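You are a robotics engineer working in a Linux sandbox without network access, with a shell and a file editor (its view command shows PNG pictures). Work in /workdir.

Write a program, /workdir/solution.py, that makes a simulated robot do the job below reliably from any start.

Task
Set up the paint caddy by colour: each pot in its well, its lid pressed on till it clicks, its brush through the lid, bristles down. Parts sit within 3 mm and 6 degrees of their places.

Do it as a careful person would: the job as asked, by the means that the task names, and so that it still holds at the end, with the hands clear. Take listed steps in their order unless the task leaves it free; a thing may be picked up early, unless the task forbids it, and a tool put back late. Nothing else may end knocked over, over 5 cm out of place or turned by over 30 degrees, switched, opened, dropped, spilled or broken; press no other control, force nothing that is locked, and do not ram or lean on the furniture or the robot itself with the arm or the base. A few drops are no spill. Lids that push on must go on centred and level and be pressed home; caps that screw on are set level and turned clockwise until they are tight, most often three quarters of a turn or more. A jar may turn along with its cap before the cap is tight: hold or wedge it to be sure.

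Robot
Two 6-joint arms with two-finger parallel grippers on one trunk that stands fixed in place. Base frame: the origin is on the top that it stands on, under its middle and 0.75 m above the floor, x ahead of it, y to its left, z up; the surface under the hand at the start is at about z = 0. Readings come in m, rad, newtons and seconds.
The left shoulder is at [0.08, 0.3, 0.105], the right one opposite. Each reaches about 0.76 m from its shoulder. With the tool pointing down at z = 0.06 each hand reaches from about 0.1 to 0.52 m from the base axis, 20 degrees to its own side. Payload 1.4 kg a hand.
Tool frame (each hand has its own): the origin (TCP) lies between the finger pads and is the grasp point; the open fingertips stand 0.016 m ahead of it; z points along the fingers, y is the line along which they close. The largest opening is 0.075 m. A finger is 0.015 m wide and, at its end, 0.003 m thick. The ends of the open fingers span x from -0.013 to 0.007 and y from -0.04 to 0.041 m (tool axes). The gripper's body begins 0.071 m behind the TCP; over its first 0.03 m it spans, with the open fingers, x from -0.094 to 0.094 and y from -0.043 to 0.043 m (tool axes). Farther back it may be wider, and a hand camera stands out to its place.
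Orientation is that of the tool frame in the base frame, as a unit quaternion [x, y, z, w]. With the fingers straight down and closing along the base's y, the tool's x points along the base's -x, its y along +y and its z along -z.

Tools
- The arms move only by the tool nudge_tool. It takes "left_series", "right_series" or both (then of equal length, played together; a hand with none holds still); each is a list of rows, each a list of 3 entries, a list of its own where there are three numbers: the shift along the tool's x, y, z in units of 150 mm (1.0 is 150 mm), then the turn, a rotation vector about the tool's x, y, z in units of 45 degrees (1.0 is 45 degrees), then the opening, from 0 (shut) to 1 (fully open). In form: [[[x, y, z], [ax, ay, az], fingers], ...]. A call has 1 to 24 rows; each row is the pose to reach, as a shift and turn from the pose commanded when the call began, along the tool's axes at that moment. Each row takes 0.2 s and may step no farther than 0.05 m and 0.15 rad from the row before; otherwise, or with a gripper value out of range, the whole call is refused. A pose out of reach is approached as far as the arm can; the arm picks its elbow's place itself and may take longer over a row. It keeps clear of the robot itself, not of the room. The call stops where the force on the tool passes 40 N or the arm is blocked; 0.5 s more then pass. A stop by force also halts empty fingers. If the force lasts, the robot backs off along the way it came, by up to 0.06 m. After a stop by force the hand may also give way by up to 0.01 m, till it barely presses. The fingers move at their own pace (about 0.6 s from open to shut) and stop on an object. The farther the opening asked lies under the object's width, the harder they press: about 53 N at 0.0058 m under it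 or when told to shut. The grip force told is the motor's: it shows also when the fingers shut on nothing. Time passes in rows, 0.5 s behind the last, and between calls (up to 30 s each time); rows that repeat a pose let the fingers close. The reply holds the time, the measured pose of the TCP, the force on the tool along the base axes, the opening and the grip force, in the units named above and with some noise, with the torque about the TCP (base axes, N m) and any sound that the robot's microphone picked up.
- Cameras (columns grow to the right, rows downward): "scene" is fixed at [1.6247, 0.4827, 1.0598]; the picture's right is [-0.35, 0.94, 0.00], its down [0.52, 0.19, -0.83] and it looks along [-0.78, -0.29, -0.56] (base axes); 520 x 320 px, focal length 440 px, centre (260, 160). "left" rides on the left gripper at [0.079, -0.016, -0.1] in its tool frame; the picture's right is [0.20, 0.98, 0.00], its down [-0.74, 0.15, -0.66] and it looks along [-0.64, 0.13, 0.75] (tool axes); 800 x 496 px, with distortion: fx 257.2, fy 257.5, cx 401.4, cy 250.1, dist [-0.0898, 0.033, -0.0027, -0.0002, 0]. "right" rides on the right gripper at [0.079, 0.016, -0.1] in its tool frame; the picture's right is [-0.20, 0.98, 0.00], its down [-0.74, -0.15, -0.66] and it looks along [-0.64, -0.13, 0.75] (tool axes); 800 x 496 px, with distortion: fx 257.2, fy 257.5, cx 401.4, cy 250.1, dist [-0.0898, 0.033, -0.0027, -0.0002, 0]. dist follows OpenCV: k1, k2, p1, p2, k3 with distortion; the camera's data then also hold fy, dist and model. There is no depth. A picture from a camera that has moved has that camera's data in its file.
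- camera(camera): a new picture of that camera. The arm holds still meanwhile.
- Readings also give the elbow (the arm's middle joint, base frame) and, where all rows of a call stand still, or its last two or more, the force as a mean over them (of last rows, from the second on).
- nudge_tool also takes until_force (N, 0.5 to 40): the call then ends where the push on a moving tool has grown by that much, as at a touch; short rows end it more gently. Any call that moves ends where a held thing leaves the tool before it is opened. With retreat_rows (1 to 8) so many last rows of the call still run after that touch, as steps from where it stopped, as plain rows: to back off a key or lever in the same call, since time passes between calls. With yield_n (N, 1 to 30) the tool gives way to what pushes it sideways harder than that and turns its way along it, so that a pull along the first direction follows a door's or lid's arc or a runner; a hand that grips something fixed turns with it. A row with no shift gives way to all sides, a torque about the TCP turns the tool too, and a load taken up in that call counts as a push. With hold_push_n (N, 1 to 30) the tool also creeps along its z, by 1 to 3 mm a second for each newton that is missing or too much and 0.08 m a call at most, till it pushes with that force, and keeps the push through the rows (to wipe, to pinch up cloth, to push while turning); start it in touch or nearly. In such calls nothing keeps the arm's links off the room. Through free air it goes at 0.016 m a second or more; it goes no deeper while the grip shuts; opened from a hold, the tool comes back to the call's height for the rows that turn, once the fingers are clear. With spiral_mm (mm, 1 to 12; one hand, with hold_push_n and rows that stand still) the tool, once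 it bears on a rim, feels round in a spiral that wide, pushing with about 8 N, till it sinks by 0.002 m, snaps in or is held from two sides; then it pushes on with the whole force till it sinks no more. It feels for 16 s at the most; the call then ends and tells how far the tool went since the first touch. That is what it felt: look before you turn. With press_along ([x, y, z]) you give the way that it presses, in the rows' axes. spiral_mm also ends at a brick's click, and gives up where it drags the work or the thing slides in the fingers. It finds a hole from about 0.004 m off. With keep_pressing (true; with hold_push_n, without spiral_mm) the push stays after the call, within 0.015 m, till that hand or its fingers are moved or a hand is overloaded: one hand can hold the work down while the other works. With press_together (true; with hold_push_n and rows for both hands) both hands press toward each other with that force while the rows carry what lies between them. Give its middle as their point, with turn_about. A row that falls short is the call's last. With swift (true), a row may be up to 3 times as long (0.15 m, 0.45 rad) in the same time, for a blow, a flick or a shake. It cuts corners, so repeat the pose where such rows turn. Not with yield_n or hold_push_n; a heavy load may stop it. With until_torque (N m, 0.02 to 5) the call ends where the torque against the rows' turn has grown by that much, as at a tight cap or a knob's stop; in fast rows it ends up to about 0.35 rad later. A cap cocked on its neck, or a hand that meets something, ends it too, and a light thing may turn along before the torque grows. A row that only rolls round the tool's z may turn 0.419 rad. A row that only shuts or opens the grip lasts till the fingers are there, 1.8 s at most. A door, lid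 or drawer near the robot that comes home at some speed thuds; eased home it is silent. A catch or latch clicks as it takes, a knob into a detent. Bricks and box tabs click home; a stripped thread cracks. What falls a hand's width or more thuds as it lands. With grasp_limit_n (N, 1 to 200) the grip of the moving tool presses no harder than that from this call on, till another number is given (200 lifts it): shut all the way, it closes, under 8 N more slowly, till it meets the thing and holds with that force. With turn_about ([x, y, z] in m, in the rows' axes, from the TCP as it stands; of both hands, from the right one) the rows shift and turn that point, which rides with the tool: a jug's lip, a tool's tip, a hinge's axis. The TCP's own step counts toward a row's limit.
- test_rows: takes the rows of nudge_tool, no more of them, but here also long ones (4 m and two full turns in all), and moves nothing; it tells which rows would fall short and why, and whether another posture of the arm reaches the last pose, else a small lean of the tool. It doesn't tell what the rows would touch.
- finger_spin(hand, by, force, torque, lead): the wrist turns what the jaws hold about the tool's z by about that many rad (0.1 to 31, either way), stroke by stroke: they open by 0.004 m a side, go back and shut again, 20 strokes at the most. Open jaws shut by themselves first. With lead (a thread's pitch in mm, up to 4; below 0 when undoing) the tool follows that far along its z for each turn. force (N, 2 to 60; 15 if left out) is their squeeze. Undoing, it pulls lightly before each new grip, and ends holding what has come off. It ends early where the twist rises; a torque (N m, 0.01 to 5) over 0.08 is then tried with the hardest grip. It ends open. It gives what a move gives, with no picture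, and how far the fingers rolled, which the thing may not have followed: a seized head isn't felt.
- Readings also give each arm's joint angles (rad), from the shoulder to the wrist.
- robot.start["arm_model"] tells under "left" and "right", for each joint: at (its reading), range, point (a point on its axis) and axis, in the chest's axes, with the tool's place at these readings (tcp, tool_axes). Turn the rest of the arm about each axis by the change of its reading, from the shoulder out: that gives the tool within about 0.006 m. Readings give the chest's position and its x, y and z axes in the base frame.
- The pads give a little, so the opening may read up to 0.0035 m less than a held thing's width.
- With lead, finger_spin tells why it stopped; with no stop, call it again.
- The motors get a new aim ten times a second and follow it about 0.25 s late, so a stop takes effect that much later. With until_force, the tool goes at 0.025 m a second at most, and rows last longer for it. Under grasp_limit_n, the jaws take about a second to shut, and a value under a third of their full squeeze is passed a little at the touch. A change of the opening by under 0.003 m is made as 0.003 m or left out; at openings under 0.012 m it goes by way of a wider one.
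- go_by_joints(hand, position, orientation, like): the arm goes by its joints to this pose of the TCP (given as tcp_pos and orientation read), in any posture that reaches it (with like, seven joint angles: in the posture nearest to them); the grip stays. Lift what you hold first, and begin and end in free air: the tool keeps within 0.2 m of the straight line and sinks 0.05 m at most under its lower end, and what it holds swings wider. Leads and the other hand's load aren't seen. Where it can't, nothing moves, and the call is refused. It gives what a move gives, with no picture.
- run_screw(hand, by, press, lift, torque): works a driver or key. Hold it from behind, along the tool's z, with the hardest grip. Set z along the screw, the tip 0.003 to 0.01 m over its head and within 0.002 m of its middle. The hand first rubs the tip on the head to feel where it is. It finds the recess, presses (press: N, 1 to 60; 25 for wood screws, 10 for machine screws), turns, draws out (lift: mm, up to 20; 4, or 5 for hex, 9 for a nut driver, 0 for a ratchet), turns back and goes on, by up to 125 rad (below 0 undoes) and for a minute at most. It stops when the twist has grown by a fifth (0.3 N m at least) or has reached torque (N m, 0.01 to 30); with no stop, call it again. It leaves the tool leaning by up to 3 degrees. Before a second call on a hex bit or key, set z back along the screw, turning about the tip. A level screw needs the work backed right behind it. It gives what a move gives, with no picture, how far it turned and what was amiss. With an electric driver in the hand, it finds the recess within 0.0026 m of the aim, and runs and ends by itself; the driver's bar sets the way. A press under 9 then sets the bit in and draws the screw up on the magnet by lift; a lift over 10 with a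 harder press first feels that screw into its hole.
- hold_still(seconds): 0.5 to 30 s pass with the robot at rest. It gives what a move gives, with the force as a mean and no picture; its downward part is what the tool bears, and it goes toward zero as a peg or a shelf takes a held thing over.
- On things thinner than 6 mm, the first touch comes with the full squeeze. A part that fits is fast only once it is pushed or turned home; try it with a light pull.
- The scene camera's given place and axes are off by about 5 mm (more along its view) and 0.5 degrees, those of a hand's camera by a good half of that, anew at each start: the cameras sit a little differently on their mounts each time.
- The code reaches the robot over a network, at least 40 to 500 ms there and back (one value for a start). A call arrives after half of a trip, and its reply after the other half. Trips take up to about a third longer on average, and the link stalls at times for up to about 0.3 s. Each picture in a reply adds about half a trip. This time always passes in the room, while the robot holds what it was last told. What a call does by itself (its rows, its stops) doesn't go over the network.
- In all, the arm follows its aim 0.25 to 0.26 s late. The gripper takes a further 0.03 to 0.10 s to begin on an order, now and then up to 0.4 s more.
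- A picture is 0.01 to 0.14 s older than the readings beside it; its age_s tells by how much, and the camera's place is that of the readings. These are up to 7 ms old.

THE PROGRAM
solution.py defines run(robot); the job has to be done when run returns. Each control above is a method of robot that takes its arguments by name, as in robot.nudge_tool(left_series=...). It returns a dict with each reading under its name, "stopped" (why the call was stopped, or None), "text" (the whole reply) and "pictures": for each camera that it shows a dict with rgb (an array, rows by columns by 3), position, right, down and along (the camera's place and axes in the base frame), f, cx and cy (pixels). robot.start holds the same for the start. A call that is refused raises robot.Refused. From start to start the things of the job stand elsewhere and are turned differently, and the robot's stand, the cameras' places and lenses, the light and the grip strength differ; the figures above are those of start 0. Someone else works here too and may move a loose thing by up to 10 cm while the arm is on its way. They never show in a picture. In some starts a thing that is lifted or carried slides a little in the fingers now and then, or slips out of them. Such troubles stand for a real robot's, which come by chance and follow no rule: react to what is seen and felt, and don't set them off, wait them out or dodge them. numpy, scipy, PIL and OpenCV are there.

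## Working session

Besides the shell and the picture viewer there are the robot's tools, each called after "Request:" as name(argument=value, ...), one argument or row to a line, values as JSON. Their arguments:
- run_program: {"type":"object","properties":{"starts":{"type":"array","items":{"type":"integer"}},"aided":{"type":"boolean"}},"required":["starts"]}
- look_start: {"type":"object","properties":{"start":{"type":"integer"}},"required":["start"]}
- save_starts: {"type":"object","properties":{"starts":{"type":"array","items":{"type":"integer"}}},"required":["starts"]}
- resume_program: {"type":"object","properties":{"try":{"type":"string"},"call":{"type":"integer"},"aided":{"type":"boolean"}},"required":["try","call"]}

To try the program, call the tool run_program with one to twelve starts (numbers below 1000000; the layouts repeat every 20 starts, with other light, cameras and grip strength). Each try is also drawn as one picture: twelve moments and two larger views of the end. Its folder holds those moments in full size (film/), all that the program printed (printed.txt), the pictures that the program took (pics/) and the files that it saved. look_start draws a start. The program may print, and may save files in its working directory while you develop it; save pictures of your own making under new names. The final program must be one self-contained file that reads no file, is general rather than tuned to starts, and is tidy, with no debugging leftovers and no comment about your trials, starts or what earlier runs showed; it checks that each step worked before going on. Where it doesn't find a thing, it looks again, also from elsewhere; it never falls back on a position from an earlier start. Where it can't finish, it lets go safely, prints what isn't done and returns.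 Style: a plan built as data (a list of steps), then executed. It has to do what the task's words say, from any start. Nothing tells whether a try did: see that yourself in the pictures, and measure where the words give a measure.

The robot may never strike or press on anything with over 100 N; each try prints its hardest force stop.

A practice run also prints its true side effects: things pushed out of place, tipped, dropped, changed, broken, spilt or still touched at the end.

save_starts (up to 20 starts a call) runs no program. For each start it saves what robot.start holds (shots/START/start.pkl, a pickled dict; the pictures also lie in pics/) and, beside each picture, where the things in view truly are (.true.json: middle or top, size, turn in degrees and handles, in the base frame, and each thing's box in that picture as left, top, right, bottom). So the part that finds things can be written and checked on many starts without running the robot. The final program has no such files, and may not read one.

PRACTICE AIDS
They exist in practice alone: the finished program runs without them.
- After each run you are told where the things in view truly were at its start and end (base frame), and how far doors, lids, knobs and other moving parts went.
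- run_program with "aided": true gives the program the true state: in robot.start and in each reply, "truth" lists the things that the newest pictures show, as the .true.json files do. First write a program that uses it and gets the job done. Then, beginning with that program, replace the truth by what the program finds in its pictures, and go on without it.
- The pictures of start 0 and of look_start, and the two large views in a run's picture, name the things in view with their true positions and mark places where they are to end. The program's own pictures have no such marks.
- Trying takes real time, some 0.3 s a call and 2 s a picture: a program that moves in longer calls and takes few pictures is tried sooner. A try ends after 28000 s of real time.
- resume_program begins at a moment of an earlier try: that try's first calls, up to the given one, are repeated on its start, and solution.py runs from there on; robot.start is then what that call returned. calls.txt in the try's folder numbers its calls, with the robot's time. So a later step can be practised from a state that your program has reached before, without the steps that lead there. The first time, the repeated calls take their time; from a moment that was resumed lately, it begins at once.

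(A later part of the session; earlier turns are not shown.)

```bash
cd /workdir; cat src/c2_table.py; cat dev/shim.py
```

```text
# ---------------------------------------------------------------- the table

class Table:
    """What is known of the caddy and the parts, and how pictures add to it."""

    def __init__(self):
        self.caddy, self.layout, self.sleeves = None, None, {}
        self.parts = {(kind, colour): Thing(kind, colour) for kind in KINDS for colour in COLOURS}

    def rings(self, caddy, layout=None):
        return [Thing("ring", colour, caddy @ pose(well)) for colour, well in zip(layout or self.layout, WELLS)]

    def landmarks(self):
        return self.rings(self.caddy) + [t for t in self.parts.values() if t.kind == "lid" and self.home(t)]

    def seat(self, thing):
        """Where the foot of a part belongs."""
        well = carry(self.caddy, WELLS)[self.layout.index(thing.colour)]
        return np.r_[well[:2], SEAT[thing.kind]]

    def home(self, thing):
        if thing.frame is None or thing.carried or (thing.kind == "lid" and not thing.clicked):
            return False
        ends = np.outer([0, thing.height], UP)
        return distance(carry(thing.frame, ends), self.seat(thing) + ends).max() < 0.005 and lean(thing.frame) < 3.5

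    def beneath(self, thing):
        """The parts that have to be home before this one."""
        return [self.parts[kind, thing.colour] for kind in KINDS[:KINDS.index(thing.kind)]]

    def solids(self, *without):
        solids = [POLE] if self.caddy is None else [POLE, (raised(self.caddy, -CADDY_HALF[2]), CADDY_HALF, False)]
        things = [*self.parts.values(), *self.sleeves.values()]
        return Solids(solids + [t.solid() for t in things if t.frame is not None and t not in without])

    def spot_caddy(self, view):
        """The caddy's pose as the picture has it, found from nothing but the rings' colours."""
        for discs in view.ring_grids()[:6]:
            layout, centres = [COLOURS[d[0]] for d in discs], np.array([d[1] for d in discs])
            if self.layout not in (None, layout):
                continue
            across = centres[3:].mean(0) - centres[:3].mean(0)
            frame = pose(centres.mean(0), turn(UP * np.arctan2(across[1], across[0])))

            def misses(step):
                wells = carry(moved(frame, step), WELLS)
                return np.r_[np.ravel(view.pixels(wells) - view.pixels(centres)), 3 * step / LOOSE]

            frame = moved(frame, least_squares(misses, np.zeros(6), x_scale=LOOSE).x)
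            fit = view.align(self.rings(frame, layout), frame, LOOSE, Solids([POLE]))
            dbg("spot", layout, desc(fit.motion @ frame), fit)
            if fit.good(0.7, 0.6) and lean(fit.motion @ frame) < 10:
                self.layout = layout
                return fit.motion @ frame
        return None

    def sight(self, arm, joints, view, guess):
        """Note where the picture has the caddy, as evidence of the arm's errors."""
        marks = self.landmarks() if guess is self.caddy else self.rings(guess)
        fit = view.align(marks, guess, LOOSE / 5, self.solids() if guess is self.caddy else Solids([POLE]))
        dbg("sight", arm.name, fit, "off", mm(step_to(fit.motion @ guess, guess)))
        if not fit.good(0.7, 0.05):
            return False
        noise = fit.doubt + np.diag(SLACK ** 2)
        arm.sightings.append((joints, view.eye, fit.motion @ guess, np.linalg.cholesky(np.linalg.inv(noise)).T))
        return True

    def calibrate(self, arms):
        """Fit the errors of the arms and the caddy's place to all sightings."""
        def caddy(values):
            return pose((*values[:2], CADDY_TOP), turn(UP * values[2]))

        def misses(values):
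            return np.concatenate([arm.misses(errors, caddy(values))
                                   for arm, errors in zip(arms, np.split(values[3:], len(arms)))])

        start = np.r_[self.caddy[:2, 3], np.arctan2(self.caddy[1, 0], self.caddy[0, 0])]
        values = least_squares(misses, np.concatenate([start] + [arm.errors for arm in arms]), x_scale=0.01).x
        self.caddy = caddy(values)
        for arm, errors in zip(arms, np.split(values[3:], len(arms))):
            arm.errors = errors

    def anchor(self, arm, view):
        """Correct the arm's idea of its own pose by the rings in view."""
        if not self.sight(arm, arm.joints, view, self.caddy):
            return False
        arm.errors = least_squares(arm.misses, arm.errors, args=(self.caddy,), x_scale=0.01, loss="soft_l1").x
        view.eye = arm.here @ arm.mount
        fit = view.align(self.landmarks(), arm.here, SLACK, self.solids(), (3, 3))
        arm.offset = inverse(fit.motion)
        view.eye = arm.here @ arm.mount
        return True

    def hidden_below(self, kind, frame):
        """The height below which a part can't be seen where it is."""
        if kind == "lid" or lean(frame) > 20:
            return -1.0
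        if self.on_caddy(frame[:3, 3]):
            return MOUTH[kind] + 0.004
        return SLEEVE_TOP + 0.004 if kind == "brush" else -1.0

    def on_caddy(self, points, margin=0.0):
        local = (points - self.caddy[:3, 3]) @ self.caddy[:3, :3]
        return (np.abs(local[..., :2]) < np.add(CADDY_HALF[:2], margin)).all(-1)

    def match(self, view, thing, frame, spread, windows=(10, 5, 3, 3)):
        """The part's pose in the picture, from a guess at it, and the fit."""
        pivot = pose(frame[:3, 3] + frame[:3, 2] * min(thing.height / 2, WAIST))
        above = self.hidden_below(thing.kind, frame)
        fit = view.align([Thing(thing.kind, thing.colour, frame)], pivot, spread, self.solids(thing), windows, above)
        return fit.motion @ frame, fit

    def locate(self, view, thing, guess):
        """Like match, but a part is taken to stand upright on the mat unless it plainly doesn't."""
        if distance(guess[:3, 3], self.seat(thing)) < 0.01:
            waist = pose(self.seat(thing) + UP * WAIST)
            frames = [waist @ pose(rotation=turn(tip)) @ pose(-UP * WAIST) for tip in TIPS[thing.kind]]
            matches = [self.match(view, thing, frame, SEATED[thing.kind], (6, 4, 3, 3)) for frame in frames]
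            return max(matches, key=lambda match: match[1].matched)
        if thing.kind == "brush" and lean(guess) < 20:
            return self.match(view, thing, pose((*guess[:2, 3], MAT)), STANDING, (10, 5, 3, 3))
        frame, fit = self.match(view, thing, guess, FREE)
        foot = Thing(thing.kind, frame=frame if fit.good() else guess).middle * (1, 1, 0) + MAT * UP
        upright, check = self.match(view, thing, pose(foot), STANDING, (8, 4, 3))
        if fit.good(0.8) and (fit.matched > 1.12 * check.matched or not check.good()):
            return frame, fit
        return upright, check

    def search(self, views, thing, around, reach):
        """The pose of a part that stands on the mat within reach of a place, or None."""
        feet = spots(0.004, MAT).reshape(-1, 3)
        feet = feet[(distance(feet[:, :2], around[:2]) < reach) & ~self.on_caddy(feet, thing.radius - 0.006)]
        probes = [(0, 0, 0.11)] if thing.kind == "brush" else [(x, 0, thing.height / 2) for x in (-0.012, 0.012)]
        own, others = COLOURS.index(thing.colour), self.solids(thing, *self.sleeves.values())
        likely = np.array([distance(feet, view.eye[:3, 3]) < SIGHT for view in views])
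        for view, hits in zip(views, likely):
            labels, glare = view.label_at(view.pixels(feet[hits, None] + probes))
            hits[hits] = (labels == own).any(1) & ((labels == own) | glare).all(1)
            hits[hits] = ~others.hide(view.eye[:3, 3], feet[hits] + np.mean(probes, axis=0))
        some = likely.any(0)
        some[some] = others.distance(feet[some] + UP * thing.height / 2) > thing.radius / 2
        if not some.any():
            return None
        frames, likely = pose(feet[some]), likely[:, some]
        votes = np.zeros(likely.shape)
        for view, hits, row in zip(views, likely, votes):
            if hits.any():
                row[hits] = view.votes(thing.kind, thing.colour, frames[hits], self.hidden_below(thing.kind, frames[0]))
        score = votes.sum(0)
        for _ in range(3):
            best = score.argmax()
            foot = frames[best, :3, 3]
            if score[best] < 0.3:
                break
            worth = [votes[k, best] / distance(view.eye[:3, 3], foot) for k, view in enumerate(views)]
            frame, fit = self.locate(views[np.argmax(worth)], thing, frames[best])
            dbg("search", thing, mm(foot), votes[:, best], "->", desc(frame), fit)
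            if fit.good(0.75 if score[best] < 1.5 else 0.6, 0.6):
                return frame
            score[distance(frames[:, :3, 3], foot) < 0.02] = -np.inf
        return None

    def recheck(self, view, thing, guess):
        """Whether the picture shows the part about where it is guessed to be; one that is plainly gone is forgotten."""
        frame, fit = self.locate(view, thing, guess)
        if self.on_caddy(guess[:3, 3]): dbg("check", thing, desc(pose(-self.seat(thing)) @ frame), fit)  # dbg
        if fit.good(0.65, 0.45):
            self.record(thing, frame)
            return True
        if fit.coverage > 0.5 and fit.support < 0.4:
            if thing.frame is not None: dbg("GONE", thing, fit)  # dbg
            thing.frame = None
        return False

    def lacks(self, view, thing):
        """Whether the picture plainly shows that a part isn't where it was; its place is then forgotten."""
        fit = self.locate(view, thing, thing.frame)[1]
        dbg("inspect", thing, fit)
        if fit.coverage > 0.5 and fit.support < 0.35:
            thing.frame = None
        return thing.frame is None

    def track(self, view, around):
        """Check the loose parts near a place against the picture and seek the lost ones; gives those that it shows."""
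        loose, seen = [t for t in self.parts.values() if not (self.home(t) or t.carried)], []
        for thing in loose:
            guess = thing.frame
            if guess is None and thing.last_seen is not None and self.on_caddy(thing.last_seen):
                guess = pose(self.seat(thing))
            if guess is not None and distance(guess[:2, 3], around[:2]) < NEAR and self.recheck(view, thing, guess):
                seen.append(thing)
        for thing in loose:
            if thing not in seen and (thing.frame is None or thing.kind != "brush"):
                frame = self.search([view], thing, around, np.inf if thing.frame is None else NEAR)
                if frame is not None:
                    self.record(thing, frame)
                    seen.append(thing)
        return seen

    def record(self, thing, frame):
        if thing.last_seen is not None and not thing.carried and distance(Thing(thing.kind, frame=frame).middle, thing.last_seen) > 0.008: dbg("MOVED", thing, mm(thing.last_seen), "->", desc(frame))  # dbg
        thing.frame = standing(frame[:3, 3], frame[:3, 2])
        thing.last_seen = thing.middle
        if thing.kind == "brush" and lean(frame) < 6 and not self.on_caddy(thing.middle):
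            self.sleeves[thing.colour] = Thing("sleeve", frame=pose((*thing.middle[:2], MAT)))

    def measure_load(self, arm, view):
        """Measure how the held part sits in the fingers; gives whether that worked."""
        thing, pinch = arm.held, arm.here @ pose(PINCH)
        thing.frame = arm.here @ arm.in_hand
        for again in (False, True):
            if again:
                slips = np.array([(0, a, 0, x, 0, z) for a in np.arange(-0.9, 0.91, 0.06)
                                  for x in np.arange(-12, 13, 3) / 1000 for z in np.arange(-12, 25, 3) / 1000])
                frames = pinch @ moved(np.eye(4), slips) @ inverse(pinch) @ thing.frame
                thing.frame = frames[view.votes(thing.kind, thing.colour, frames).argmax()]
            fit = view.align([thing], pose(pinch[:3, 3], thing.frame[:3, :3]), PINCHED[thing.kind], Solids([POLE]))
            dbg("load", thing, fit, "swell %.2f" % getattr(view, "swell", 0), "slip", mm(step_to(inverse(pinch) @ fit.motion @ thing.frame @ inverse(arm.in_hand) @ pose(PINCH), np.eye(4))))
            if fit.good(0.7, 0.25):
                thing.frame = fit.motion @ thing.frame
                arm.in_hand = inverse(arm.here) @ thing.frame
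                return True
        thing.frame = arm.here @ arm.in_hand
        return False


# ---- dev shim
import pickle as _pickle, time as _time, traceback as _tb
np.set_printoptions(precision=1, suppress=True, linewidth=200)
_LOG = []
LIMIT = 1400
_STATE = {'t': 0, 'n': 0, 'pics': 0}
def dbg(*a):
    if len(a) == 1 and (a[0] is None or isinstance(a[0], list)): return
    print(f"[{_STATE['n']} p{_STATE['pics']} {_STATE['t']:.0f}s]", *a)
def mm(x): return np.asarray(x) * 1000
def desc(T): return f"{mm(T[:3,3])} ax{np.degrees(T[:2,2])}"
class _Logged:
    def __init__(self, robot):
        self._r = robot; self.start = robot.start; self.Refused = robot.Refused
    def __getattr__(self, name):
        def call(**kw):
            if _STATE['t'] > LIMIT: raise SystemError('dev time limit')
            r = getattr(self._r, name)(**kw)
            _STATE['n'] += 1; _STATE['t'] = r.get('time') or _STATE['t']
            if name == 'camera': _STATE['pics'] += 1; _STATE['truth'] = r.get('truth')
            slim = dict(r); slim['pictures'] = {c: {k: v for k, v in p.items() if k != 'rgb'} for c, p in r.get('pictures', {}).items()}
            _LOG.append((name, kw, slim))
            extra = [l for l in r['text'].splitlines() if not any(l.startswith(p) for p in ('time', 'left_', 'right_', 'chest', 'taken', 'left joints', 'right joints', 'truth'))]
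            if extra or r['stopped']: dbg('REPLY', name, r['stopped'], extra)
            return r
        return call
_run = run
def run(robot):
    t = _time.time(); c = _time.process_time()
    try:
        _run(_Logged(robot))
    except Exception:
        _tb.print_exc(); print(_tb.format_exc())
    finally:
        for v in _KEPT: keep(v)
        if getattr(robot, 'replay', False) is not True:
            _pickle.dump((robot.start, _LOG), open('log.pkl', 'wb'))
        print('real', round(_time.time() - t), 'cpu', round(_time.process_time() - c))
Fit.__repr__ = lambda f: f"<{f.matched} s{f.support:.2f} c{f.coverage:.2f}>"

_KEPT = []
KEEP_DIR = '.'
def draw(view, scale=1):
    im = cv2.resize(np.clip(view.image, 0, 255).astype(np.uint8)[..., ::-1], None, fx=scale, fy=scale, interpolation=cv2.INTER_CUBIC).copy()
    for here, m, t in getattr(view, 'drawn', []):
        for p, a, b in zip(here, m, t):
            cv2.circle(im, tuple(np.rint((p + .5) * scale - .5).astype(int).tolist()), 0 if scale < 2 else 1, (255, 255, 255) if a else (255, 0, 255) if b else (255, 255, 0), -1)
    return im
def keep(view):
    if KEEP_DIR != '.': cv2.imwrite(f"{KEEP_DIR}/p{view.number:03d}.png", draw(view, 2)[:700])
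_vinit = View.__init__
def _vi(self, *a):
    _vinit(self, *a); self.number = _STATE['pics']
View.__init__ = _vi

import sys as _sys, types as _types, base64 as _b64, zlib as _zlib
_mod = _types.ModuleType('sol'); _sys.modules['sol'] = _mod
for _c in (Job, Arm, Table, Thing, View, Solids):
    _c.__module__ = 'sol'; setattr(_mod, _c.__name__, _c)
def _gs(self):
    return {k: v for k, v in self.__dict__.items() if k != 'robot'}
Job.__getstate__ = Arm.__getstate__ = _gs
def checkpoint(job, **extra):
    extra.pop('view', None)
    if KEEP_DIR == '.': _pickle.dump((job, extra, dict(_STATE)), open(f"ck_{_STATE['n']:04d}.pkl", 'wb'))
    print('CHECKPOINT', _STATE['n'])
def restore(robot):
    job, extra, state = _pickle.loads(_zlib.decompress(_b64.b64decode(RESUME)))
    _STATE.update(state)
    job.robot = robot
    for a in job.arms: a.robot = robot
    return job, extra
def later(view):
    if KEEP_DIR != '.': _KEPT.append(view)
def truth(thing, table=None):
    c = [t for t in _STATE.get('truth') or [] if thing.kind in t['name']]
    if not c or thing.frame is None: return ''
    t = min(c, key=lambda t: distance(np.array(t['centre']), thing.middle))
    return f"TRUE mid {mm(t['centre'])} tilt {t['tilt']} mine-true {mm(thing.middle - t['centre'])}"
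```

```bash
cd /workdir; cat src/d_job.py
```

```text
# ---------------------------------------------------------------- the job

class Job:
    YAWS = np.radians(np.arange(-180, 180, 7.5))
    TILTS = np.radians(np.arange(5, 46, 5))

    def __init__(self, robot):
        self.robot, self.table = robot, Table()
        self.arms = [Arm(robot, name) for name in ("left", "right")]
        self.surveyed, self.mat, self.working, self.lookouts = False, None, None, {}
        for arm in self.arms:
            joints = arm.postures(range(-60, 101, 16), np.arange(0.14, 0.5, 0.05), [0.21], (-40, 0, 40), (-6, 14, 29))
            self.lookouts[arm] = joints[arm.clearance(joints, FULL_OPENING, Solids([POLE]), 0.17) > 0.015]

    # Getting about and looking.

    def go(self, arm, joints):
        floor = MAT + size("pot" if self.surveyed else "brush")[1]
        arm.offset = np.eye(4)
        route = arm.route(joints, self.table.solids(arm.held), floor - 0.005)
        dbg("go", arm.name, len(route), mm(arm.true(route)[:, :3, 3]).round().tolist())
        arm.follow(route)

    def park(self, arm):
        self.go(arm, arm.postures([-25], [0.27], [0.21], [0], [22])[0])

    def travel(self, arm, joints):
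        """Go there, with the other arm out of the way."""
        if self.working not in (None, arm):
            self.park(self.working)
        self.working = arm
        self.go(arm, joints)

    def travel_to(self, arm, tool):
        arm.offset = np.eye(4)
        joints, reachable = arm.solve(tool, margin=0.03)
        if not reachable:
            raise Trouble(f"the {arm.name} arm can't reach")
        self.travel(arm, joints)

    def look(self, arm):
        """Take a picture, and correct the arm's idea of its pose by it."""
        view = arm.picture()
        view.cover_fingers(arm.mount, arm.opening + 0.002 * bool(arm.held))
        if arm.held:
            self.table.measure_load(arm, view)
        self.table.anchor(arm, view)
        dbg(later(view))
        return view

    def lookout(self, arms, points, used=(), weights=1.0):
        """The arm and the posture that show the most of the points, unlike the postures used so far."""
        choices = []
        for arm in arms:
            joints = self.lookouts[arm]
            near = distance(arm.true(joints)[:, None, :3, 3], points)
            worth = (arm.sees(joints, points) * (1 - near) * weights).sum(1)
            for old in used:
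                worth *= np.minimum(distance(joints, old) / 1.2, 1)
            choices.append((worth.max(), arm, joints[worth.argmax()]))
        return max(choices, key=lambda choice: choice[0])[1:]

    def sweep(self, arms, around, spread, count):
        """So many arms and postures from which the table is seen, first around a place and then ever farther."""
        points, used = spots(0.03, MAT).reshape(-1, 3), []
        weights = np.exp(-distance(points[:, :2], around[:2]) / spread) * (self.table.solids().distance(points) > 0)
        for _ in range(count):
            arm, joints = self.lookout(arms, points, used, weights)
            weights[arm.sees(joints, points)] *= 0.1
            used.append(joints)
            yield arm, joints

    def survey(self):
        """Look the table over, calibrate both arms on the caddy, and find the parts."""
        table, shots = self.table, []

        def shoot(arm, joints):
            self.travel(arm, joints)
            view = arm.picture()
            shots.append((arm, arm.joints, view))
            return shots[-1]

        def sight(arm, joints, view, trusting):
            view.eye = arm.true(joints) @ arm.mount
            view.cover_fingers(arm.mount, FULL_OPENING)
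            guess = table.caddy if trusting else table.spot_caddy(view)
            if guess is not None and table.sight(arm, joints, view, guess):
                table.caddy = guess if table.caddy is None else table.caddy
                table.calibrate([a for a in self.arms if a.sightings])

        for arm in self.arms:
            arm.take_up()
            heading = np.arctan2(-arm.here[1, 0], -arm.here[0, 0])
            arm.glide(pose((*arm.here[:2, 3], 0.21), pointing(heading, np.radians(26))))
        for arm in self.arms:
            tour = [joints for _, joints in self.sweep([arm], arm.points[0] + (0.22, -0.08 * arm.side, 0), 0.15, 4)]
            own = [shoot(arm, joints) for joints in sorted(tour, key=lambda joints: joints[0] * arm.side)]
            arm.mount = finger_mount([shot[2] for shot in own], arm.mount, FULL_OPENING)
            dbg("mount", mm(arm.mount[:3, 3]))
            for shot in own:
                sight(*shot, trusting=False)
        for arm in self.arms[::-1]:
            used = [shot[1] for shot in shots if shot[0] is arm]
            for count in range(7):
                if count >= 2 and len(arm.sightings) >= 3:
                    break
                wells = carry(pose((0.35, 0, CADDY_TOP)) if table.caddy is None else table.caddy, WELLS)
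                used.append(self.lookout([arm], wells, used)[1])
                sight(*shoot(arm, used[-1]), trusting=bool(arm.sightings))
        if not all(arm.sightings for arm in self.arms):
            raise Trouble("the caddy wasn't found")
        for arm, joints, view in shots:
            if not any(joints is sighting[0] for sighting in arm.sightings):
                sight(arm, joints, view, trusting=True)
        for arm, joints, view in shots:
            view.eye = arm.true(joints) @ arm.mount
        dbg("caddy", desc(table.caddy), table.layout, [mm(a.errors) for a in self.arms])
        for thing in table.parts.values():
            frame = table.search([shot[2] for shot in shots], thing, table.caddy[:3, 3], np.inf)
            if frame is not None:
                table.record(thing, frame)
        dbg([keep(shot[2]) for shot in shots])
        for thing in table.parts.values():
            self.find(thing)
        self.surveyed = True
        feet = [t.frame[:2, 3] for t in table.parts.values() if t.frame is not None and lean(t.frame) < 6]
        corners = carry(table.caddy, np.array([(x, y, 0) for x in (-1, 1) for y in (-1, 1)]) * CADDY_HALF)
        self.mat = cv2.convexHull(np.float32(feet + list(corners[:, :2])))

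    def find(self, thing):
        """Look for a part whose place isn't known, from ever new places; gives whether it is known now."""
        kin = [t.last_seen for t in self.table.parts.values() if t.kind == thing.kind and t.last_seen is not None]
        around = np.mean(kin or [self.table.caddy[:3, 3]], axis=0) if thing.last_seen is None else thing.last_seen
        for arm, joints in self.sweep(self.arms, around, 0.2 if thing.last_seen is None else 0.06, 8):
            if thing.frame is not None:
                break
            dbg("find", thing)
            self.travel(arm, joints)
            self.table.track(self.look(arm), around)
        return thing.frame is not None

    # Choosing how.

    def rate(self, arm, thing, frames, grips, lift):
        """The costs of gripping the part at these frames in these ways."""
        force = PRESS[3] * (thing.kind == "lid" and frames[..., 2, 3].max() > CADDY_TOP)
        return arm.rate(frames @ grips, lift, GRIP_OPENING[thing.kind], self.table.solids(thing), force)

    def rate_grips(self, arm, thing, frame, lift):
        """The least cost for each tilt of gripping the part at this frame, and the yaw that gives it."""
        costs = self.rate(arm, thing, frame, grip_on(thing.kind, self.YAWS[None], self.TILTS[:, None]), lift)
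        return costs.min(1) + ((np.degrees(self.TILTS) - BEST_TILT[thing.kind]) / 18) ** 2, self.YAWS[costs.argmin(1)]

    def choose(self, thing):
        """The arm and grip for the part's next move, and where to; by way of the mat if no arm can do it all."""
        seat = self.table.seat(thing)
        if thing.kind != "pot":
            seat[:2] = self.table.beneath(thing)[-1].frame[:2, 3]
        picks = {arm: self.rate_grips(arm, thing, thing.frame, LIFT) for arm in self.arms}
        puts = {arm: self.rate_grips(arm, thing, pose(seat), hover(thing, seat))[0] for arm in self.arms}
        choices = []

        def offer(arm, foot, costs, extra):
            total = picks[arm][0] + costs + extra
            k = total.argmin()
            choices.append((total[k], arm, grip_on(thing.kind, picks[arm][1][k], self.TILTS[k]), foot, k))

        for arm in self.arms:
            offer(arm, seat, puts[arm], 1.5 * (arm is not self.working))
        if min(choice[0] for choice in choices) > 22 and thing.kind != "brush":
            for first, second in itertools.product(self.arms, repeat=2):
                if np.isfinite(picks[first][0].min() + puts[second].min()):
                    for foot in self.free_spots(thing, first, second):
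                        there = {arm: self.rate_grips(arm, thing, pose(foot), LIFT)[0] for arm in {first, second}}
                        offer(first, foot, there[first], (there[second] + puts[second]).min())
        cost, arm, grip, foot, k = min(choices, key=lambda choice: choice[0])
        dbg("choose", thing, desc(thing.frame), arm.name, "cost %.1f" % cost, "tilt", np.degrees(self.TILTS[k]).round(), "yaw", np.degrees(picks[arm][1][k]).round(), "relay" if foot is not seat else "", mm(foot))
        return (arm, grip, foot) if np.isfinite(cost) else None

    def free_spots(self, thing, *arms):
        """A few free places on the mat, the nearest to the arms first."""
        feet = spots(0.015, MAT).reshape(-1, 3)
        feet = feet[[cv2.pointPolygonTest(self.mat, (x, y), True) > 0 for x, y, _ in feet.tolist()]]
        feet = feet[self.table.solids().distance(feet + 0.01 * UP) > thing.radius + 0.016]
        reach = np.max([np.abs(distance(feet, arm.points[0]) - 0.33) for arm in arms], axis=0)
        chosen = []
        for foot in feet[reach.argsort()]:
            if len(chosen) < 10 and all(distance(foot, other) > 0.035 for other in chosen):
                chosen.append(foot)
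        return chosen

    # Handling.

    def lower(self, arm, goal, point, entry, tolerance, stride):
        """Lower the tool onto a goal pose, keeping a point of the hand on its plumb line.

        From entry above the goal on, it may meet something; gives how far above the goal it ends.
        """
        def off():
            return carry(arm.here, point[None])[0] - carry(goal, point[None])[0]

        def sink(height):
            arm.creep(raised(arm.here, height - off()[2]), point, -off()[:2])
            dbg("   sink %.1f" % mm(height), mm(off()), mm(step_to(arm.here, goal)[:3]), arm.force)

        if off()[2] > entry + 0.032:
            arm.glide(raised(goal, entry + 0.024))
            dbg("   glide", mm(off()), mm(step_to(arm.here, goal)[:3]), arm.force)
        free = arm.force[2]
        for _ in range(8):
            gap, askew = off()[2] - entry, np.linalg.norm(step_to(goal, arm.here)[:3])
            if arm.force[2] > free + 2 * TOUCH or askew > 0.07:
                return off()[2]
            if gap < 0.002 or (gap < 0.008 and np.linalg.norm(off()[:2]) < tolerance):
                break
            if gap > 0.012 and askew > 0.01:
                arm.creep(raised(goal, entry + gap - 0.006))
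                dbg("   turn", mm(off()), mm(step_to(arm.here, goal)[:3]), arm.force)
            else:
                sink(entry + max(0.55 * gap, 0.0015))
        free = arm.force[2]
        for _ in range(int(entry / stride) + 6):
            if off()[2] < 0.0012 or arm.force[2] > free + TOUCH:
                break
            sink(max(off()[2] - stride, 0))
        return off()[2]

    def pick(self, arm, thing, grip):
        entry = thing.height - GRIP_HEIGHT[thing.kind] + 0.009
        planned, arm.grip = thing.frame @ grip, GRIP_OPENING[thing.kind]
        self.travel_to(arm, raised(planned, entry + 0.028))
        if thing not in self.table.track(self.look(arm), thing.middle):
            thing.frame = None
            raise Trouble("it isn't where it was")
        tool = thing.frame @ grip
        change = step_to(tool, planned)
        dbg("pick", thing, desc(thing.frame), "change", mm(change), "hand off", mm(step_to(arm.here, tool)))
        room = arm.clearance(arm.solve(tool[None])[0], arm.grip, self.table.solids(thing), 0.0)[0]
        if np.linalg.norm(change[3:]) > 0.015 or np.linalg.norm(change[:3]) > 0.15 or room < 0.002:
            raise Trouble("things have moved")
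        if self.lower(arm, tool, PINCH, entry, 0.002, 0.012) > 0.004:
            raise Trouble("the fingers met something")
        in_hand = inverse(arm.here) @ thing.frame
        arm.set_grip(0.0)
        axis = unit(in_hand[:3, 2] * (1, 0, 1))
        held_at = carry(in_hand, UP[None] * GRIP_HEIGHT[thing.kind])[0] * (1, 0, 1)
        arm.in_hand = standing(held_at - axis * GRIP_HEIGHT[thing.kind], axis)
        arm.held, thing.carried = thing, True
        self.check_grip(arm)
        arm.glide(raised(arm.here, LIFT))
        self.check_grip(arm)

    def check_grip(self, arm):
        if not arm.holding():
            raise Trouble("it isn't in the fingers")

    def line_up(self, arm, foot, aside):
        """Bring the held part upright above a place, and measure it there; gives the frame that it is to have."""
        thing = arm.held
        lift = hover(thing, foot)
        for _ in range(3):
            frames = pose(foot + aside, turn(np.outer(self.YAWS, UP)))
            costs = self.rate(arm, thing, frames, inverse(arm.in_hand), lift)
            if np.isinf(costs.min()):
                raise Trouble("it can't be put there as it is held")
            frame, before = frames[costs.argmin()], arm.in_hand
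            self.travel_to(arm, raised(frame, lift) @ inverse(before))
            self.check_grip(arm)
            view = self.look(arm)
            if aside.any() and foot[2] > SEAT["pot"] and self.table.lacks(view, self.table.beneath(thing)[-1]):
                raise Trouble("what it goes on isn't in its place")
            change = step_to(arm.in_hand, before)
            if arm.in_hand is not before and np.linalg.norm(change[:3]) < 0.1 and np.linalg.norm(change[3:]) < 0.012:
                break
        dbg("hover", thing, desc(pose(-foot) @ arm.here @ arm.in_hand), truth(thing, self.table))
        return frame

    def insert(self, arm, foot):
        """Lower the held part into a place, trying again beside it where it meets an edge."""
        thing, clicks = arm.held, arm.clicks
        for aside in ASIDE:
            tool = self.line_up(arm, foot, aside) @ inverse(arm.in_hand)
            left = self.lower(arm, tool, arm.in_hand[:3, 3], mouth(thing, foot) - foot[2], 0.0006, STRIDE[thing.kind])
            dbg("left %.1f" % mm(left), thing, "BLOCKED" * int(left >= JAMMED[thing.kind]))
            self.check_grip(arm)
            if left < JAMMED[thing.kind] and (thing.kind != "lid" or foot[2] <= MAT or self.press_on(arm, clicks)):
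                return
            self.lift_out(arm)
        raise Trouble("it doesn't go in")

    def lift_out(self, arm):
        """Raise the held part straight up, clear of whatever it was to go into."""
        arm.glide(raised(arm.here, max(HOVER[arm.held.kind] - (arm.here @ arm.in_hand)[2, 3], 0.002)))

    def press_on(self, arm, clicks):
        """Press the held lid ever harder, till the arm has heard more than so many clicks; gives whether it has."""
        top = carry(arm.in_hand, UP[None] * arm.held.height)[0]
        with suppress(Trouble):
            for force in PRESS:
                if arm.clicks > clicks:
                    break
                arm.press(top, force)
                dbg("press", force, desc(pose(-self.table.seat(arm.held)) @ arm.here @ arm.in_hand), arm.force, arm.clicks)
            arm.press(top, 2)
        arm.held.clicked = arm.clicks > clicks
        return arm.held.clicked

    def let_go(self, arm):
        thing, arm.held = arm.held, None
        self.table.record(thing, arm.here @ arm.in_hand)
        thing.carried = False
        arm.set_grip(GRIP_OPENING[thing.kind])
        arm.glide(raised(arm.here, thing.height - GRIP_HEIGHT[thing.kind] + 0.04))

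    def put(self, arm, foot):
        """Put the held part into a place, and see that it is there."""
        thing = arm.held
        self.insert(arm, foot)
        self.let_go(arm)
        seen = self.table.recheck(self.look(arm), thing, thing.frame)
        dbg("placed", thing, seen, "home", self.table.home(thing), truth(thing, self.table))
        if not seen:
            thing.frame = None

    def set_down(self, arm):
        """Put a part that can't go home on the mat, or else let it go where it meets something."""
        thing = arm.held
        sleeve = self.table.sleeves.get(thing.colour) if thing.kind == "brush" else None
        for foot in [sleeve.frame[:3, 3]] if sleeve else self.free_spots(thing, arm)[:4]:
            with suppress(Trouble, self.robot.Refused):
                if arm.held and arm.holding():
                    self.lift_out(arm)
                    self.put(arm, foot)
        if arm.held and arm.holding():
            drop = (arm.here @ arm.in_hand)[2, 3] - MAT
            with suppress(Trouble, self.robot.Refused):
                self.lower(arm, raised(arm.here, -drop), arm.in_hand[:3, 3], drop, 0.002, 0.008)
            self.let_go(arm)

    def recover(self, arm):
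        """After trouble, get the hand empty, open and clear."""
        arm.shunned = np.vstack([arm.shunned, arm.joints])
        with suppress(Trouble, self.robot.Refused):
            if arm.held and arm.holding():
                self.set_down(arm)
        with suppress(Trouble, self.robot.Refused):
            if arm.held:
                thing, arm.held = arm.held, None
                self.table.record(thing, arm.here @ arm.in_hand)
                thing.frame, thing.carried = None, False
                arm.set_grip(GRIP_OPENING[thing.kind])
            arm.glide(raised(arm.here, np.clip(0.2 - arm.here[2, 3], 0.01, 0.05)))

    # The steps.

    def set_up(self, thing):
        """Bring a part home."""
        for _ in range(5):
            if self.table.home(thing) or not all(map(self.table.home, self.table.beneath(thing))):
                return
            try:
                if not self.find(thing):
                    return
                if not self.table.home(thing):
                    move = self.choose(thing)
                    if move is None:
                        return
                    arm, grip, foot = move
                    self.pick(arm, thing, grip)
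                    self.put(arm, foot)
                    dbg(checkpoint(self))
            except (Trouble, self.robot.Refused) as trouble:
                print(f"{thing}: {trouble}")
                dbg("TROUBLE", checkpoint(self))
                self.recover(self.working)

    def inspect(self):
        """Look the caddy over, and forget the place of whatever is no longer in it."""
        arm, joints = self.lookout([self.working], carry(self.table.caddy, WELLS))
        self.travel(arm, joints)
        view = self.look(arm)
        for colour in COLOURS:
            stack = [t for t in (self.table.parts[kind, colour] for kind in KINDS) if self.table.home(t)]
            for thing in stack[1:] or stack:
                self.table.lacks(view, thing)

    def plan(self):
        """All pots, then the lids, then the brushes; of each kind the far row first."""
        def order(thing):
            x, y, _ = self.table.seat(thing) - self.table.caddy[:3, 3]
            return KINDS.index(thing.kind), x < 0, y

        parts = sorted(self.table.parts.values(), key=order)
        if ONLY: parts = [p for p in parts if p.colour in ONLY]  # dbg
        return [(self.set_up, thing) for thing in parts] + [(self.inspect,)]

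    def undone(self):
        if ONLY: return [str(t) for t in self.table.parts.values() if t.colour in ONLY and not self.table.home(t)]  # dbg
        return [str(thing) for thing in self.table.parts.values() if not self.table.home(thing)]


def mouth(thing, foot):
    """The height from which on a part may meet something on its way down to a place."""
    if foot[2] > MAT:
        return MOUTH[thing.kind]
    return SLEEVE_TOP if thing.kind == "brush" else MAT + 0.008


def hover(thing, foot):
    """How far above its place a part is brought before it is lowered."""
    return HOVER[thing.kind] - foot[2]


ONLY = None  # dbg


def run(robot):
    job = Job(robot)
    try:
        job.survey()
        plan = job.plan()
        for _ in range(3):
            if job.undone():
                for action, *arguments in plan:
                    action(*arguments)
    except (Trouble, robot.Refused) as trouble:
        print(f"Stopped: {trouble}.")
    with suppress(Trouble, robot.Refused):
        job.park(job.working)
    print(f"Not done: {', '.join(job.undone())}." if job.undone() else "The caddy is set up.")
```

```bash
cd /workdir; cat dev/lib.py dev/t_err.py dev/t_ov.py dev/replay.py dev/show.py dev/sum.sh dev/t_final.py dev/build.py dev/ed.py; ls runs runs/013* /tmp/st | head -80
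```

```text
import pickle,time,sys,json,glob,os,io,contextlib
_src=''.join(open(os.environ.get('SRC','/workdir/src')+'/'+f).read() for f in ['a_base.py','b_vision.py','c_arm.py','c2_table.py','d_job.py'])
_p=f'/tmp/lib_src{os.getpid()%10}.py'; open(_p,'w').write(_src+open('/workdir/dev/shim.py').read())
exec(compile(open(_p).read(),_p,'exec'))
quiet=lambda: contextlib.redirect_stdout(io.StringIO())
def count(run): return len(glob.glob(f'/tmp/st/{run}/s*.pkl'))
def state(run,n,look=False):
    job,arm,eye,last,tr=pickle.load(open(f'/tmp/st/{run}/s{n:03d}.pkl','rb')); _STATE['truth']=tr; _STATE['pics']=n
    v=View(dict(last['meta'],rgb=cv2.imread(last['path'])[...,::-1]),eye)
    if look:
        class R:
            def camera(s,camera): return dict(pictures={camera:dict(last['meta'],rgb=cv2.imread(last['path'])[...,::-1])})
        arm.robot=R()
        with quiet(): v=job.look(arm)
    return job,arm,v
def montage(views,cols=2,scale=2,crop=(150,650,0,350)):
    ims=[]
    for v in views:
        i=draw(v,scale)[crop[2]*scale:crop[3]*scale,crop[0]*scale:crop[1]*scale].copy(); cv2.putText(i,str(v.number),(5,i.shape[0]-8),0,.8,(255,255,255),2); ims.append(i)
    while len(ims)%cols: ims.append(0*ims[0])
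    cv2.imwrite('/workdir/v.png',np.vstack([np.hstack(ims[i:i+cols]) for i in range(0,len(ims),cols)]))
exec(open('/workdir/dev/lib.py').read())
RUNS='13_28 13_30 13_32 13_34 13_36 13_37 13_39 12_5 12_9 12_13 12_18 10_1 10_6 10_11 9_0 9_3'.split()
def to_true(T):
    yc=round((T.caddy[1,3]-.025)/.05)*.05+.025; xc=.39 if T.caddy[0,3]>.32 else .26
    R=np.eye(3) if T.caddy[0,0]>0 else turn(UP*np.pi)
    return pose((xc,yc,CADDY_TOP),R)@inverse(T.caddy)
def err(T,t,frame,arm):
    M=to_true(T); mid=carry(M,Thing(t.kind,frame=frame).middle[None])[0]
    c=[x for x in _STATE['truth'] or [] if t.kind in x['name']]
    if not c: return None
    e=min((x['centre']-mid for x in c),key=np.linalg.norm)
    al=unit(-arm.here[:3,0]*(1,1,0))
    return mm([e@al,e@np.cross(UP,al)*(1 if arm.name=='right' else -1),e[2]]) if np.linalg.norm(e)<.012 else None
def bench(runs,kinds=KINDS,show=False,held=False):
  R={}
  for run in runs:
   for n in range(11,count(run)+1):
    job,arm,eye,last,tr=pickle.load(open(f'/tmp/st/{run}/s{n:03d}.pkl','rb')); T=job.table
    if not job.surveyed or (held and not arm.held) or not T.on_caddy(arm.here[:3,3]): continue
    near=[t for t in T.parts.values() if t.kind in kinds and t.frame is not None and not t.carried and distance(t.middle[:2],arm.here[:2,3])<.04 and not any(o.kind!=t.kind and o.frame is not None and o.middle[2]>t.middle[2] and distance(o.middle[:2],t.middle[:2])<.01 for o in T.parts.values())]
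    if not (arm.held.kind in kinds if arm.held else near): continue
    job,arm,v=state(run,n,True); T=job.table
    def add(k,e,s):
        if e is not None:
            R.setdefault(k,[]).append(np.r_[e,100*s])
            if show: print(run,n,k,e,'%.2f'%s)
    if arm.held: add('held '+arm.held.kind,err(T,arm.held,arm.here@arm.in_hand,arm),0)
    else:
        for t in near:
            t=T.parts[t.kind,t.colour]; f,fit=T.locate(v,t,t.frame)
            if fit.good(.6): add(('seated ' if T.on_caddy(t.middle) else 'loose ')+t.kind,err(T,t,f,arm),fit.support)
  for k,a in sorted(R.items()): a=np.array(a); print('  ',k,len(a),'true-mine',a.mean(0),'sd',a.std(0),'max %.1f'%np.hypot(a[:,0],a[:,1]).max())
if __name__=='__main__' and len(sys.argv)>1:
    for a in sys.argv[1:]:
        if '=' in a: exec(a)
    bench([a for a in sys.argv[1:] if a[0].isdigit()] or RUNS,[k for k in KINDS if k in sys.argv] or KINDS,show='show' in sys.argv,held='held' in sys.argv)
exec(open('/workdir/dev/lib.py').read())
vs=[]
for a in sys.argv[1:]:
    if ':' in a:
        r,n=a.split(':'); vs.append(state(r,int(n),True)[2])
montage(vs,cols=3,scale=3,crop=(320,490,0,320))
"""replay.py RUN_START [own] [prof] [ov]: feed a run's replies to its own solution.py (own) or the current one; states go to /tmp/st/RUN_START, overlays to /tmp/ov"""
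import sys,pickle,glob,os,numpy as np,cv2,shutil
run=glob.glob("/workdir/runs/%03d_start%s"%(int(sys.argv[1].split("_")[0]),(sys.argv[1].split("_")+["*"])[1]))[0]
start,log=pickle.load(open(run+'/log.pkl','rb'))
pics=sorted((f for f in glob.glob(run+'/pics/*.png') if not os.path.basename(f).startswith('000')),key=lambda f:int(os.path.basename(f).split('_')[0]))
class End(BaseException): pass
LAST={}
class Robot:
    replay=True
    class Refused(Exception): pass
    def __init__(s): s.start=start; s.i=0; s.p=0
    def __getattr__(s,name):
        def call(**kw):
            if s.i>=len(log): raise End('log ends')
            n,k,r=log[s.i]; s.i+=1
            if n!=name: raise End(f'diverged at {s.i}: {name} for {n}')
            if n=='camera':
                LAST.update(meta=list(r['pictures'].values())[0],path=pics[s.p])
                r=dict(r); r['pictures']={c:dict(p,rgb=cv2.imread(pics[s.p])[...,::-1]) for c,p in r['pictures'].items()}; s.p+=1
            return r
        return call
path=run+'/solution.py' if 'own' in sys.argv else '/workdir/solution.py'
G={}; exec(compile(open(path).read(),path,'exec'),G)
G['checkpoint']=lambda *a,**k:None
if 'ov' in sys.argv:
    shutil.rmtree('/tmp/ov',ignore_errors=True); os.makedirs('/tmp/ov'); G['KEEP_DIR']='/tmp/ov'
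if 'prof' not in sys.argv:
    D='/tmp/st/'+sys.argv[1]; shutil.rmtree(D,ignore_errors=True); os.makedirs(D)
    _pic=G['Arm'].picture; _ji=G['Job'].__init__; J=[]
    def ji(self,r): J.append(self); _ji(self,r)
    G['Job'].__init__=ji
    def picture(arm):
        v=_pic(arm); lo,J[0].lookouts=J[0].lookouts,None
        pickle.dump((J[0],arm,v.eye,dict(LAST),G['_STATE'].get('truth')),open(f'{D}/s{v.number:03d}.pkl','wb')); J[0].lookouts=lo; return v
    G['Arm'].picture=picture
def go():
    try: G['run'](Robot())
    except End as e: print(e)
if 'prof' in sys.argv:
    import cProfile,pstats; cProfile.run('go()','/tmp/prof'); pstats.Stats('/tmp/prof').sort_stats('cumtime').print_stats(45)
else: go()
"""show.py RUN|ov n n n ...: montage of numbered pictures -> v.png"""
import sys,glob,os,cv2,numpy as np
ns=[int(a) for a in sys.argv[2:] if a.isdigit()]
if sys.argv[1]=='ov': ims=[cv2.imread(f'/tmp/ov/p{n:03d}.png')[:,300:1300] for n in ns]
else:
    run=glob.glob("/workdir/runs/%03d_start%s"%(int(sys.argv[1].split("_")[0]),(sys.argv[1].split("_")+["*"])[1]))[0]
    pics=sorted((f for f in glob.glob(run+'/pics/*.png') if not os.path.basename(f).startswith('000')),key=lambda f:int(os.path.basename(f).split('_')[0]))
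    ims=[cv2.imread(pics[n-1])[:340] for n in ns]
    if 'zoom' in sys.argv: ims=[cv2.resize(i[:310,200:600],None,fx=2,fy=2,interpolation=cv2.INTER_CUBIC) for i in ims]
for n,i in zip(ns,ims): cv2.putText(i,str(n),(5,i.shape[0]-8),0,.8,(255,255,255),2)
if len(ims)%2 and len(ims)>1: ims.append(0*ims[0])
cv2.imwrite('/workdir/v.png',np.vstack([np.hstack(ims[i:i+2]) for i in range(0,len(ims),2)]))
#!/bin/bash
# sum.sh RUN: the notable lines
for d in /workdir/runs/$1*; do echo "== $d"; grep -v "   sink\|gap \|sight \|search \| go \|glide\|   turn\|CHECK\|load \|press \|check \|inspect \|hover \|choose .*\]$\| pick \|heard: snap\|mount\| spot \|left [-0-9.]* [a-z]* [a-z]* $\|True home True" $d/printed.txt | cut -c1-${2:-150}; grep relay $d/printed.txt | cut -c1-150; done
import pickle,glob,sys,numpy as np
np.set_printoptions(precision=1,suppress=True,linewidth=200)
rows=[]
for d in sorted(sum([glob.glob('runs/%s*'%a) for a in sys.argv[1:]],[])):
    st,log=pickle.load(open(d+'/log.pkl','rb'))
    if not st.get('truth'): continue
    br=np.array([t['centre'] for t in st['truth'] if 'brush' in t['name']])
    sx=br[0,0]; ys=br[:,1]
    yc=(ys.min()+ys.max())/2
    if len(br)<6 and np.ptp(ys)<.24: print(d,'brush missing'); yc=round((yc+(0.025 if abs(ys.min()+.15)<1e-3 and ys.max()<.06 else 0)*-1)/.025)*.025
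    xc=.39 if sx<.3 else .26
    wells=np.array([(xc+i*.044,yc+j*.088) for i in(-1,1) for j in(-1,0,1)])
    last={}
    for n,kw,r in log[-12:]:
        for t in r.get('truth') or []:
            c=np.array(t['centre']); k=np.linalg.norm(wells-c[:2],axis=1).argmin()
            if np.linalg.norm(wells[k]-c[:2])<.02: last[t['name'].split()[-1],k]=((c[:2]-wells[k])*1000,t['tilt'])
    print(d,xc,yc)
    for kind in('pot','lid','brush'):
        print('  %-6s'%kind,'  '.join('(%+.0f %+.0f)%s'%(*last[kind,k][0],'t%d'%last[kind,k][1] if last[kind,k][1] else '  ') if (kind,k) in last else '   ...   ' for k in range(6)))
        for k in range(6):
            if (kind,k) in last and np.abs(last[kind,k][0]).max()<5 and xc>.3: rows.append((kind,k,*last[kind,k][0]))
for kind in('pot','lid','brush'):
    for k in range(6):
        a=np.array([r[2:] for r in rows if r[0]==kind and r[1]==k])
        if len(a): print(kind,k,len(a),a.mean(0),a.std(0))
import sys,re
src=''.join(open('/workdir/src/'+f).read() for f in ['a_base.py','b_vision.py','c_arm.py','c2_table.py','d_job.py'])
if 'final' in sys.argv:
    src=''.join(l for l in src.splitlines(True) if not l.rstrip().endswith('# dbg') and not l.lstrip().startswith('dbg('))
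else:
    src+=open('/workdir/dev/shim.py').read()
    for a in sys.argv[1:]:
        if a.endswith('.pkl'):
            import base64,zlib
            src+='\nRESUME=%r\n'%base64.b64encode(zlib.compress(open(a,'rb').read())).decode()
        elif a.endswith('.py'): src+='\n'+open(a).read()
        elif '=' in a: src+='\n'+a+'\n'
open('/workdir/solution.py','w').write(src)
def sub(f,a,b,n=1):
    s=open(f).read(); assert s.count(a)>=1,(f,a); open(f,'w').write(s.replace(a,b,n))
def cut(f,a,b,new):
    s=open(f).read(); i=s.index(a); j=s.index(b,i) if b else len(s); open(f,'w').write(s[:i]+new+s[j:])
A,B,C,T,J=['/workdir/src/'+f for f in ['a_base.py','b_vision.py','c_arm.py','c2_table.py','d_job.py']]
/tmp/st:
10_1
10_11
10_6
12_13
12_18
12_5
12_9
13_28
13_30
13_32
13_34
13_35
13_36
13_37
13_39
9_0
9_3

runs:
002_start7
003_start7
004_start7
005_start7
006_start2
006_start4
006_start7
007_start7
008_start7
009_start0
009_start3
010_start1
010_start11
010_start18
010_start6
011_start0
012_start13
012_start18
012_start5
012_start9
013_start28
013_start30
013_start32
013_start34
013_start35
013_start36
013_start37
013_start39

runs/013_start28:
calls.txt
ck_0063.pkl
ck_0090.pkl
ck_0116.pkl
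ck_0142.pkl
ck_0168.pkl
ck_0194.pkl
ck_0227.pkl
ck_0254.pkl
ck_0285.pkl
ck_0311.pkl
ck_0342.pkl
ck_0373.pkl
ck_0403.pkl
ck_0430.pkl
ck_0460.pkl
ck_0489.pkl
ck_0519.pkl
ck_0544.pkl
film
film.png
log.pkl
pics
printed.txt
solution.py

runs/013_start30:
calls.txt
ck_0060.pkl
ck_0086.pkl
```

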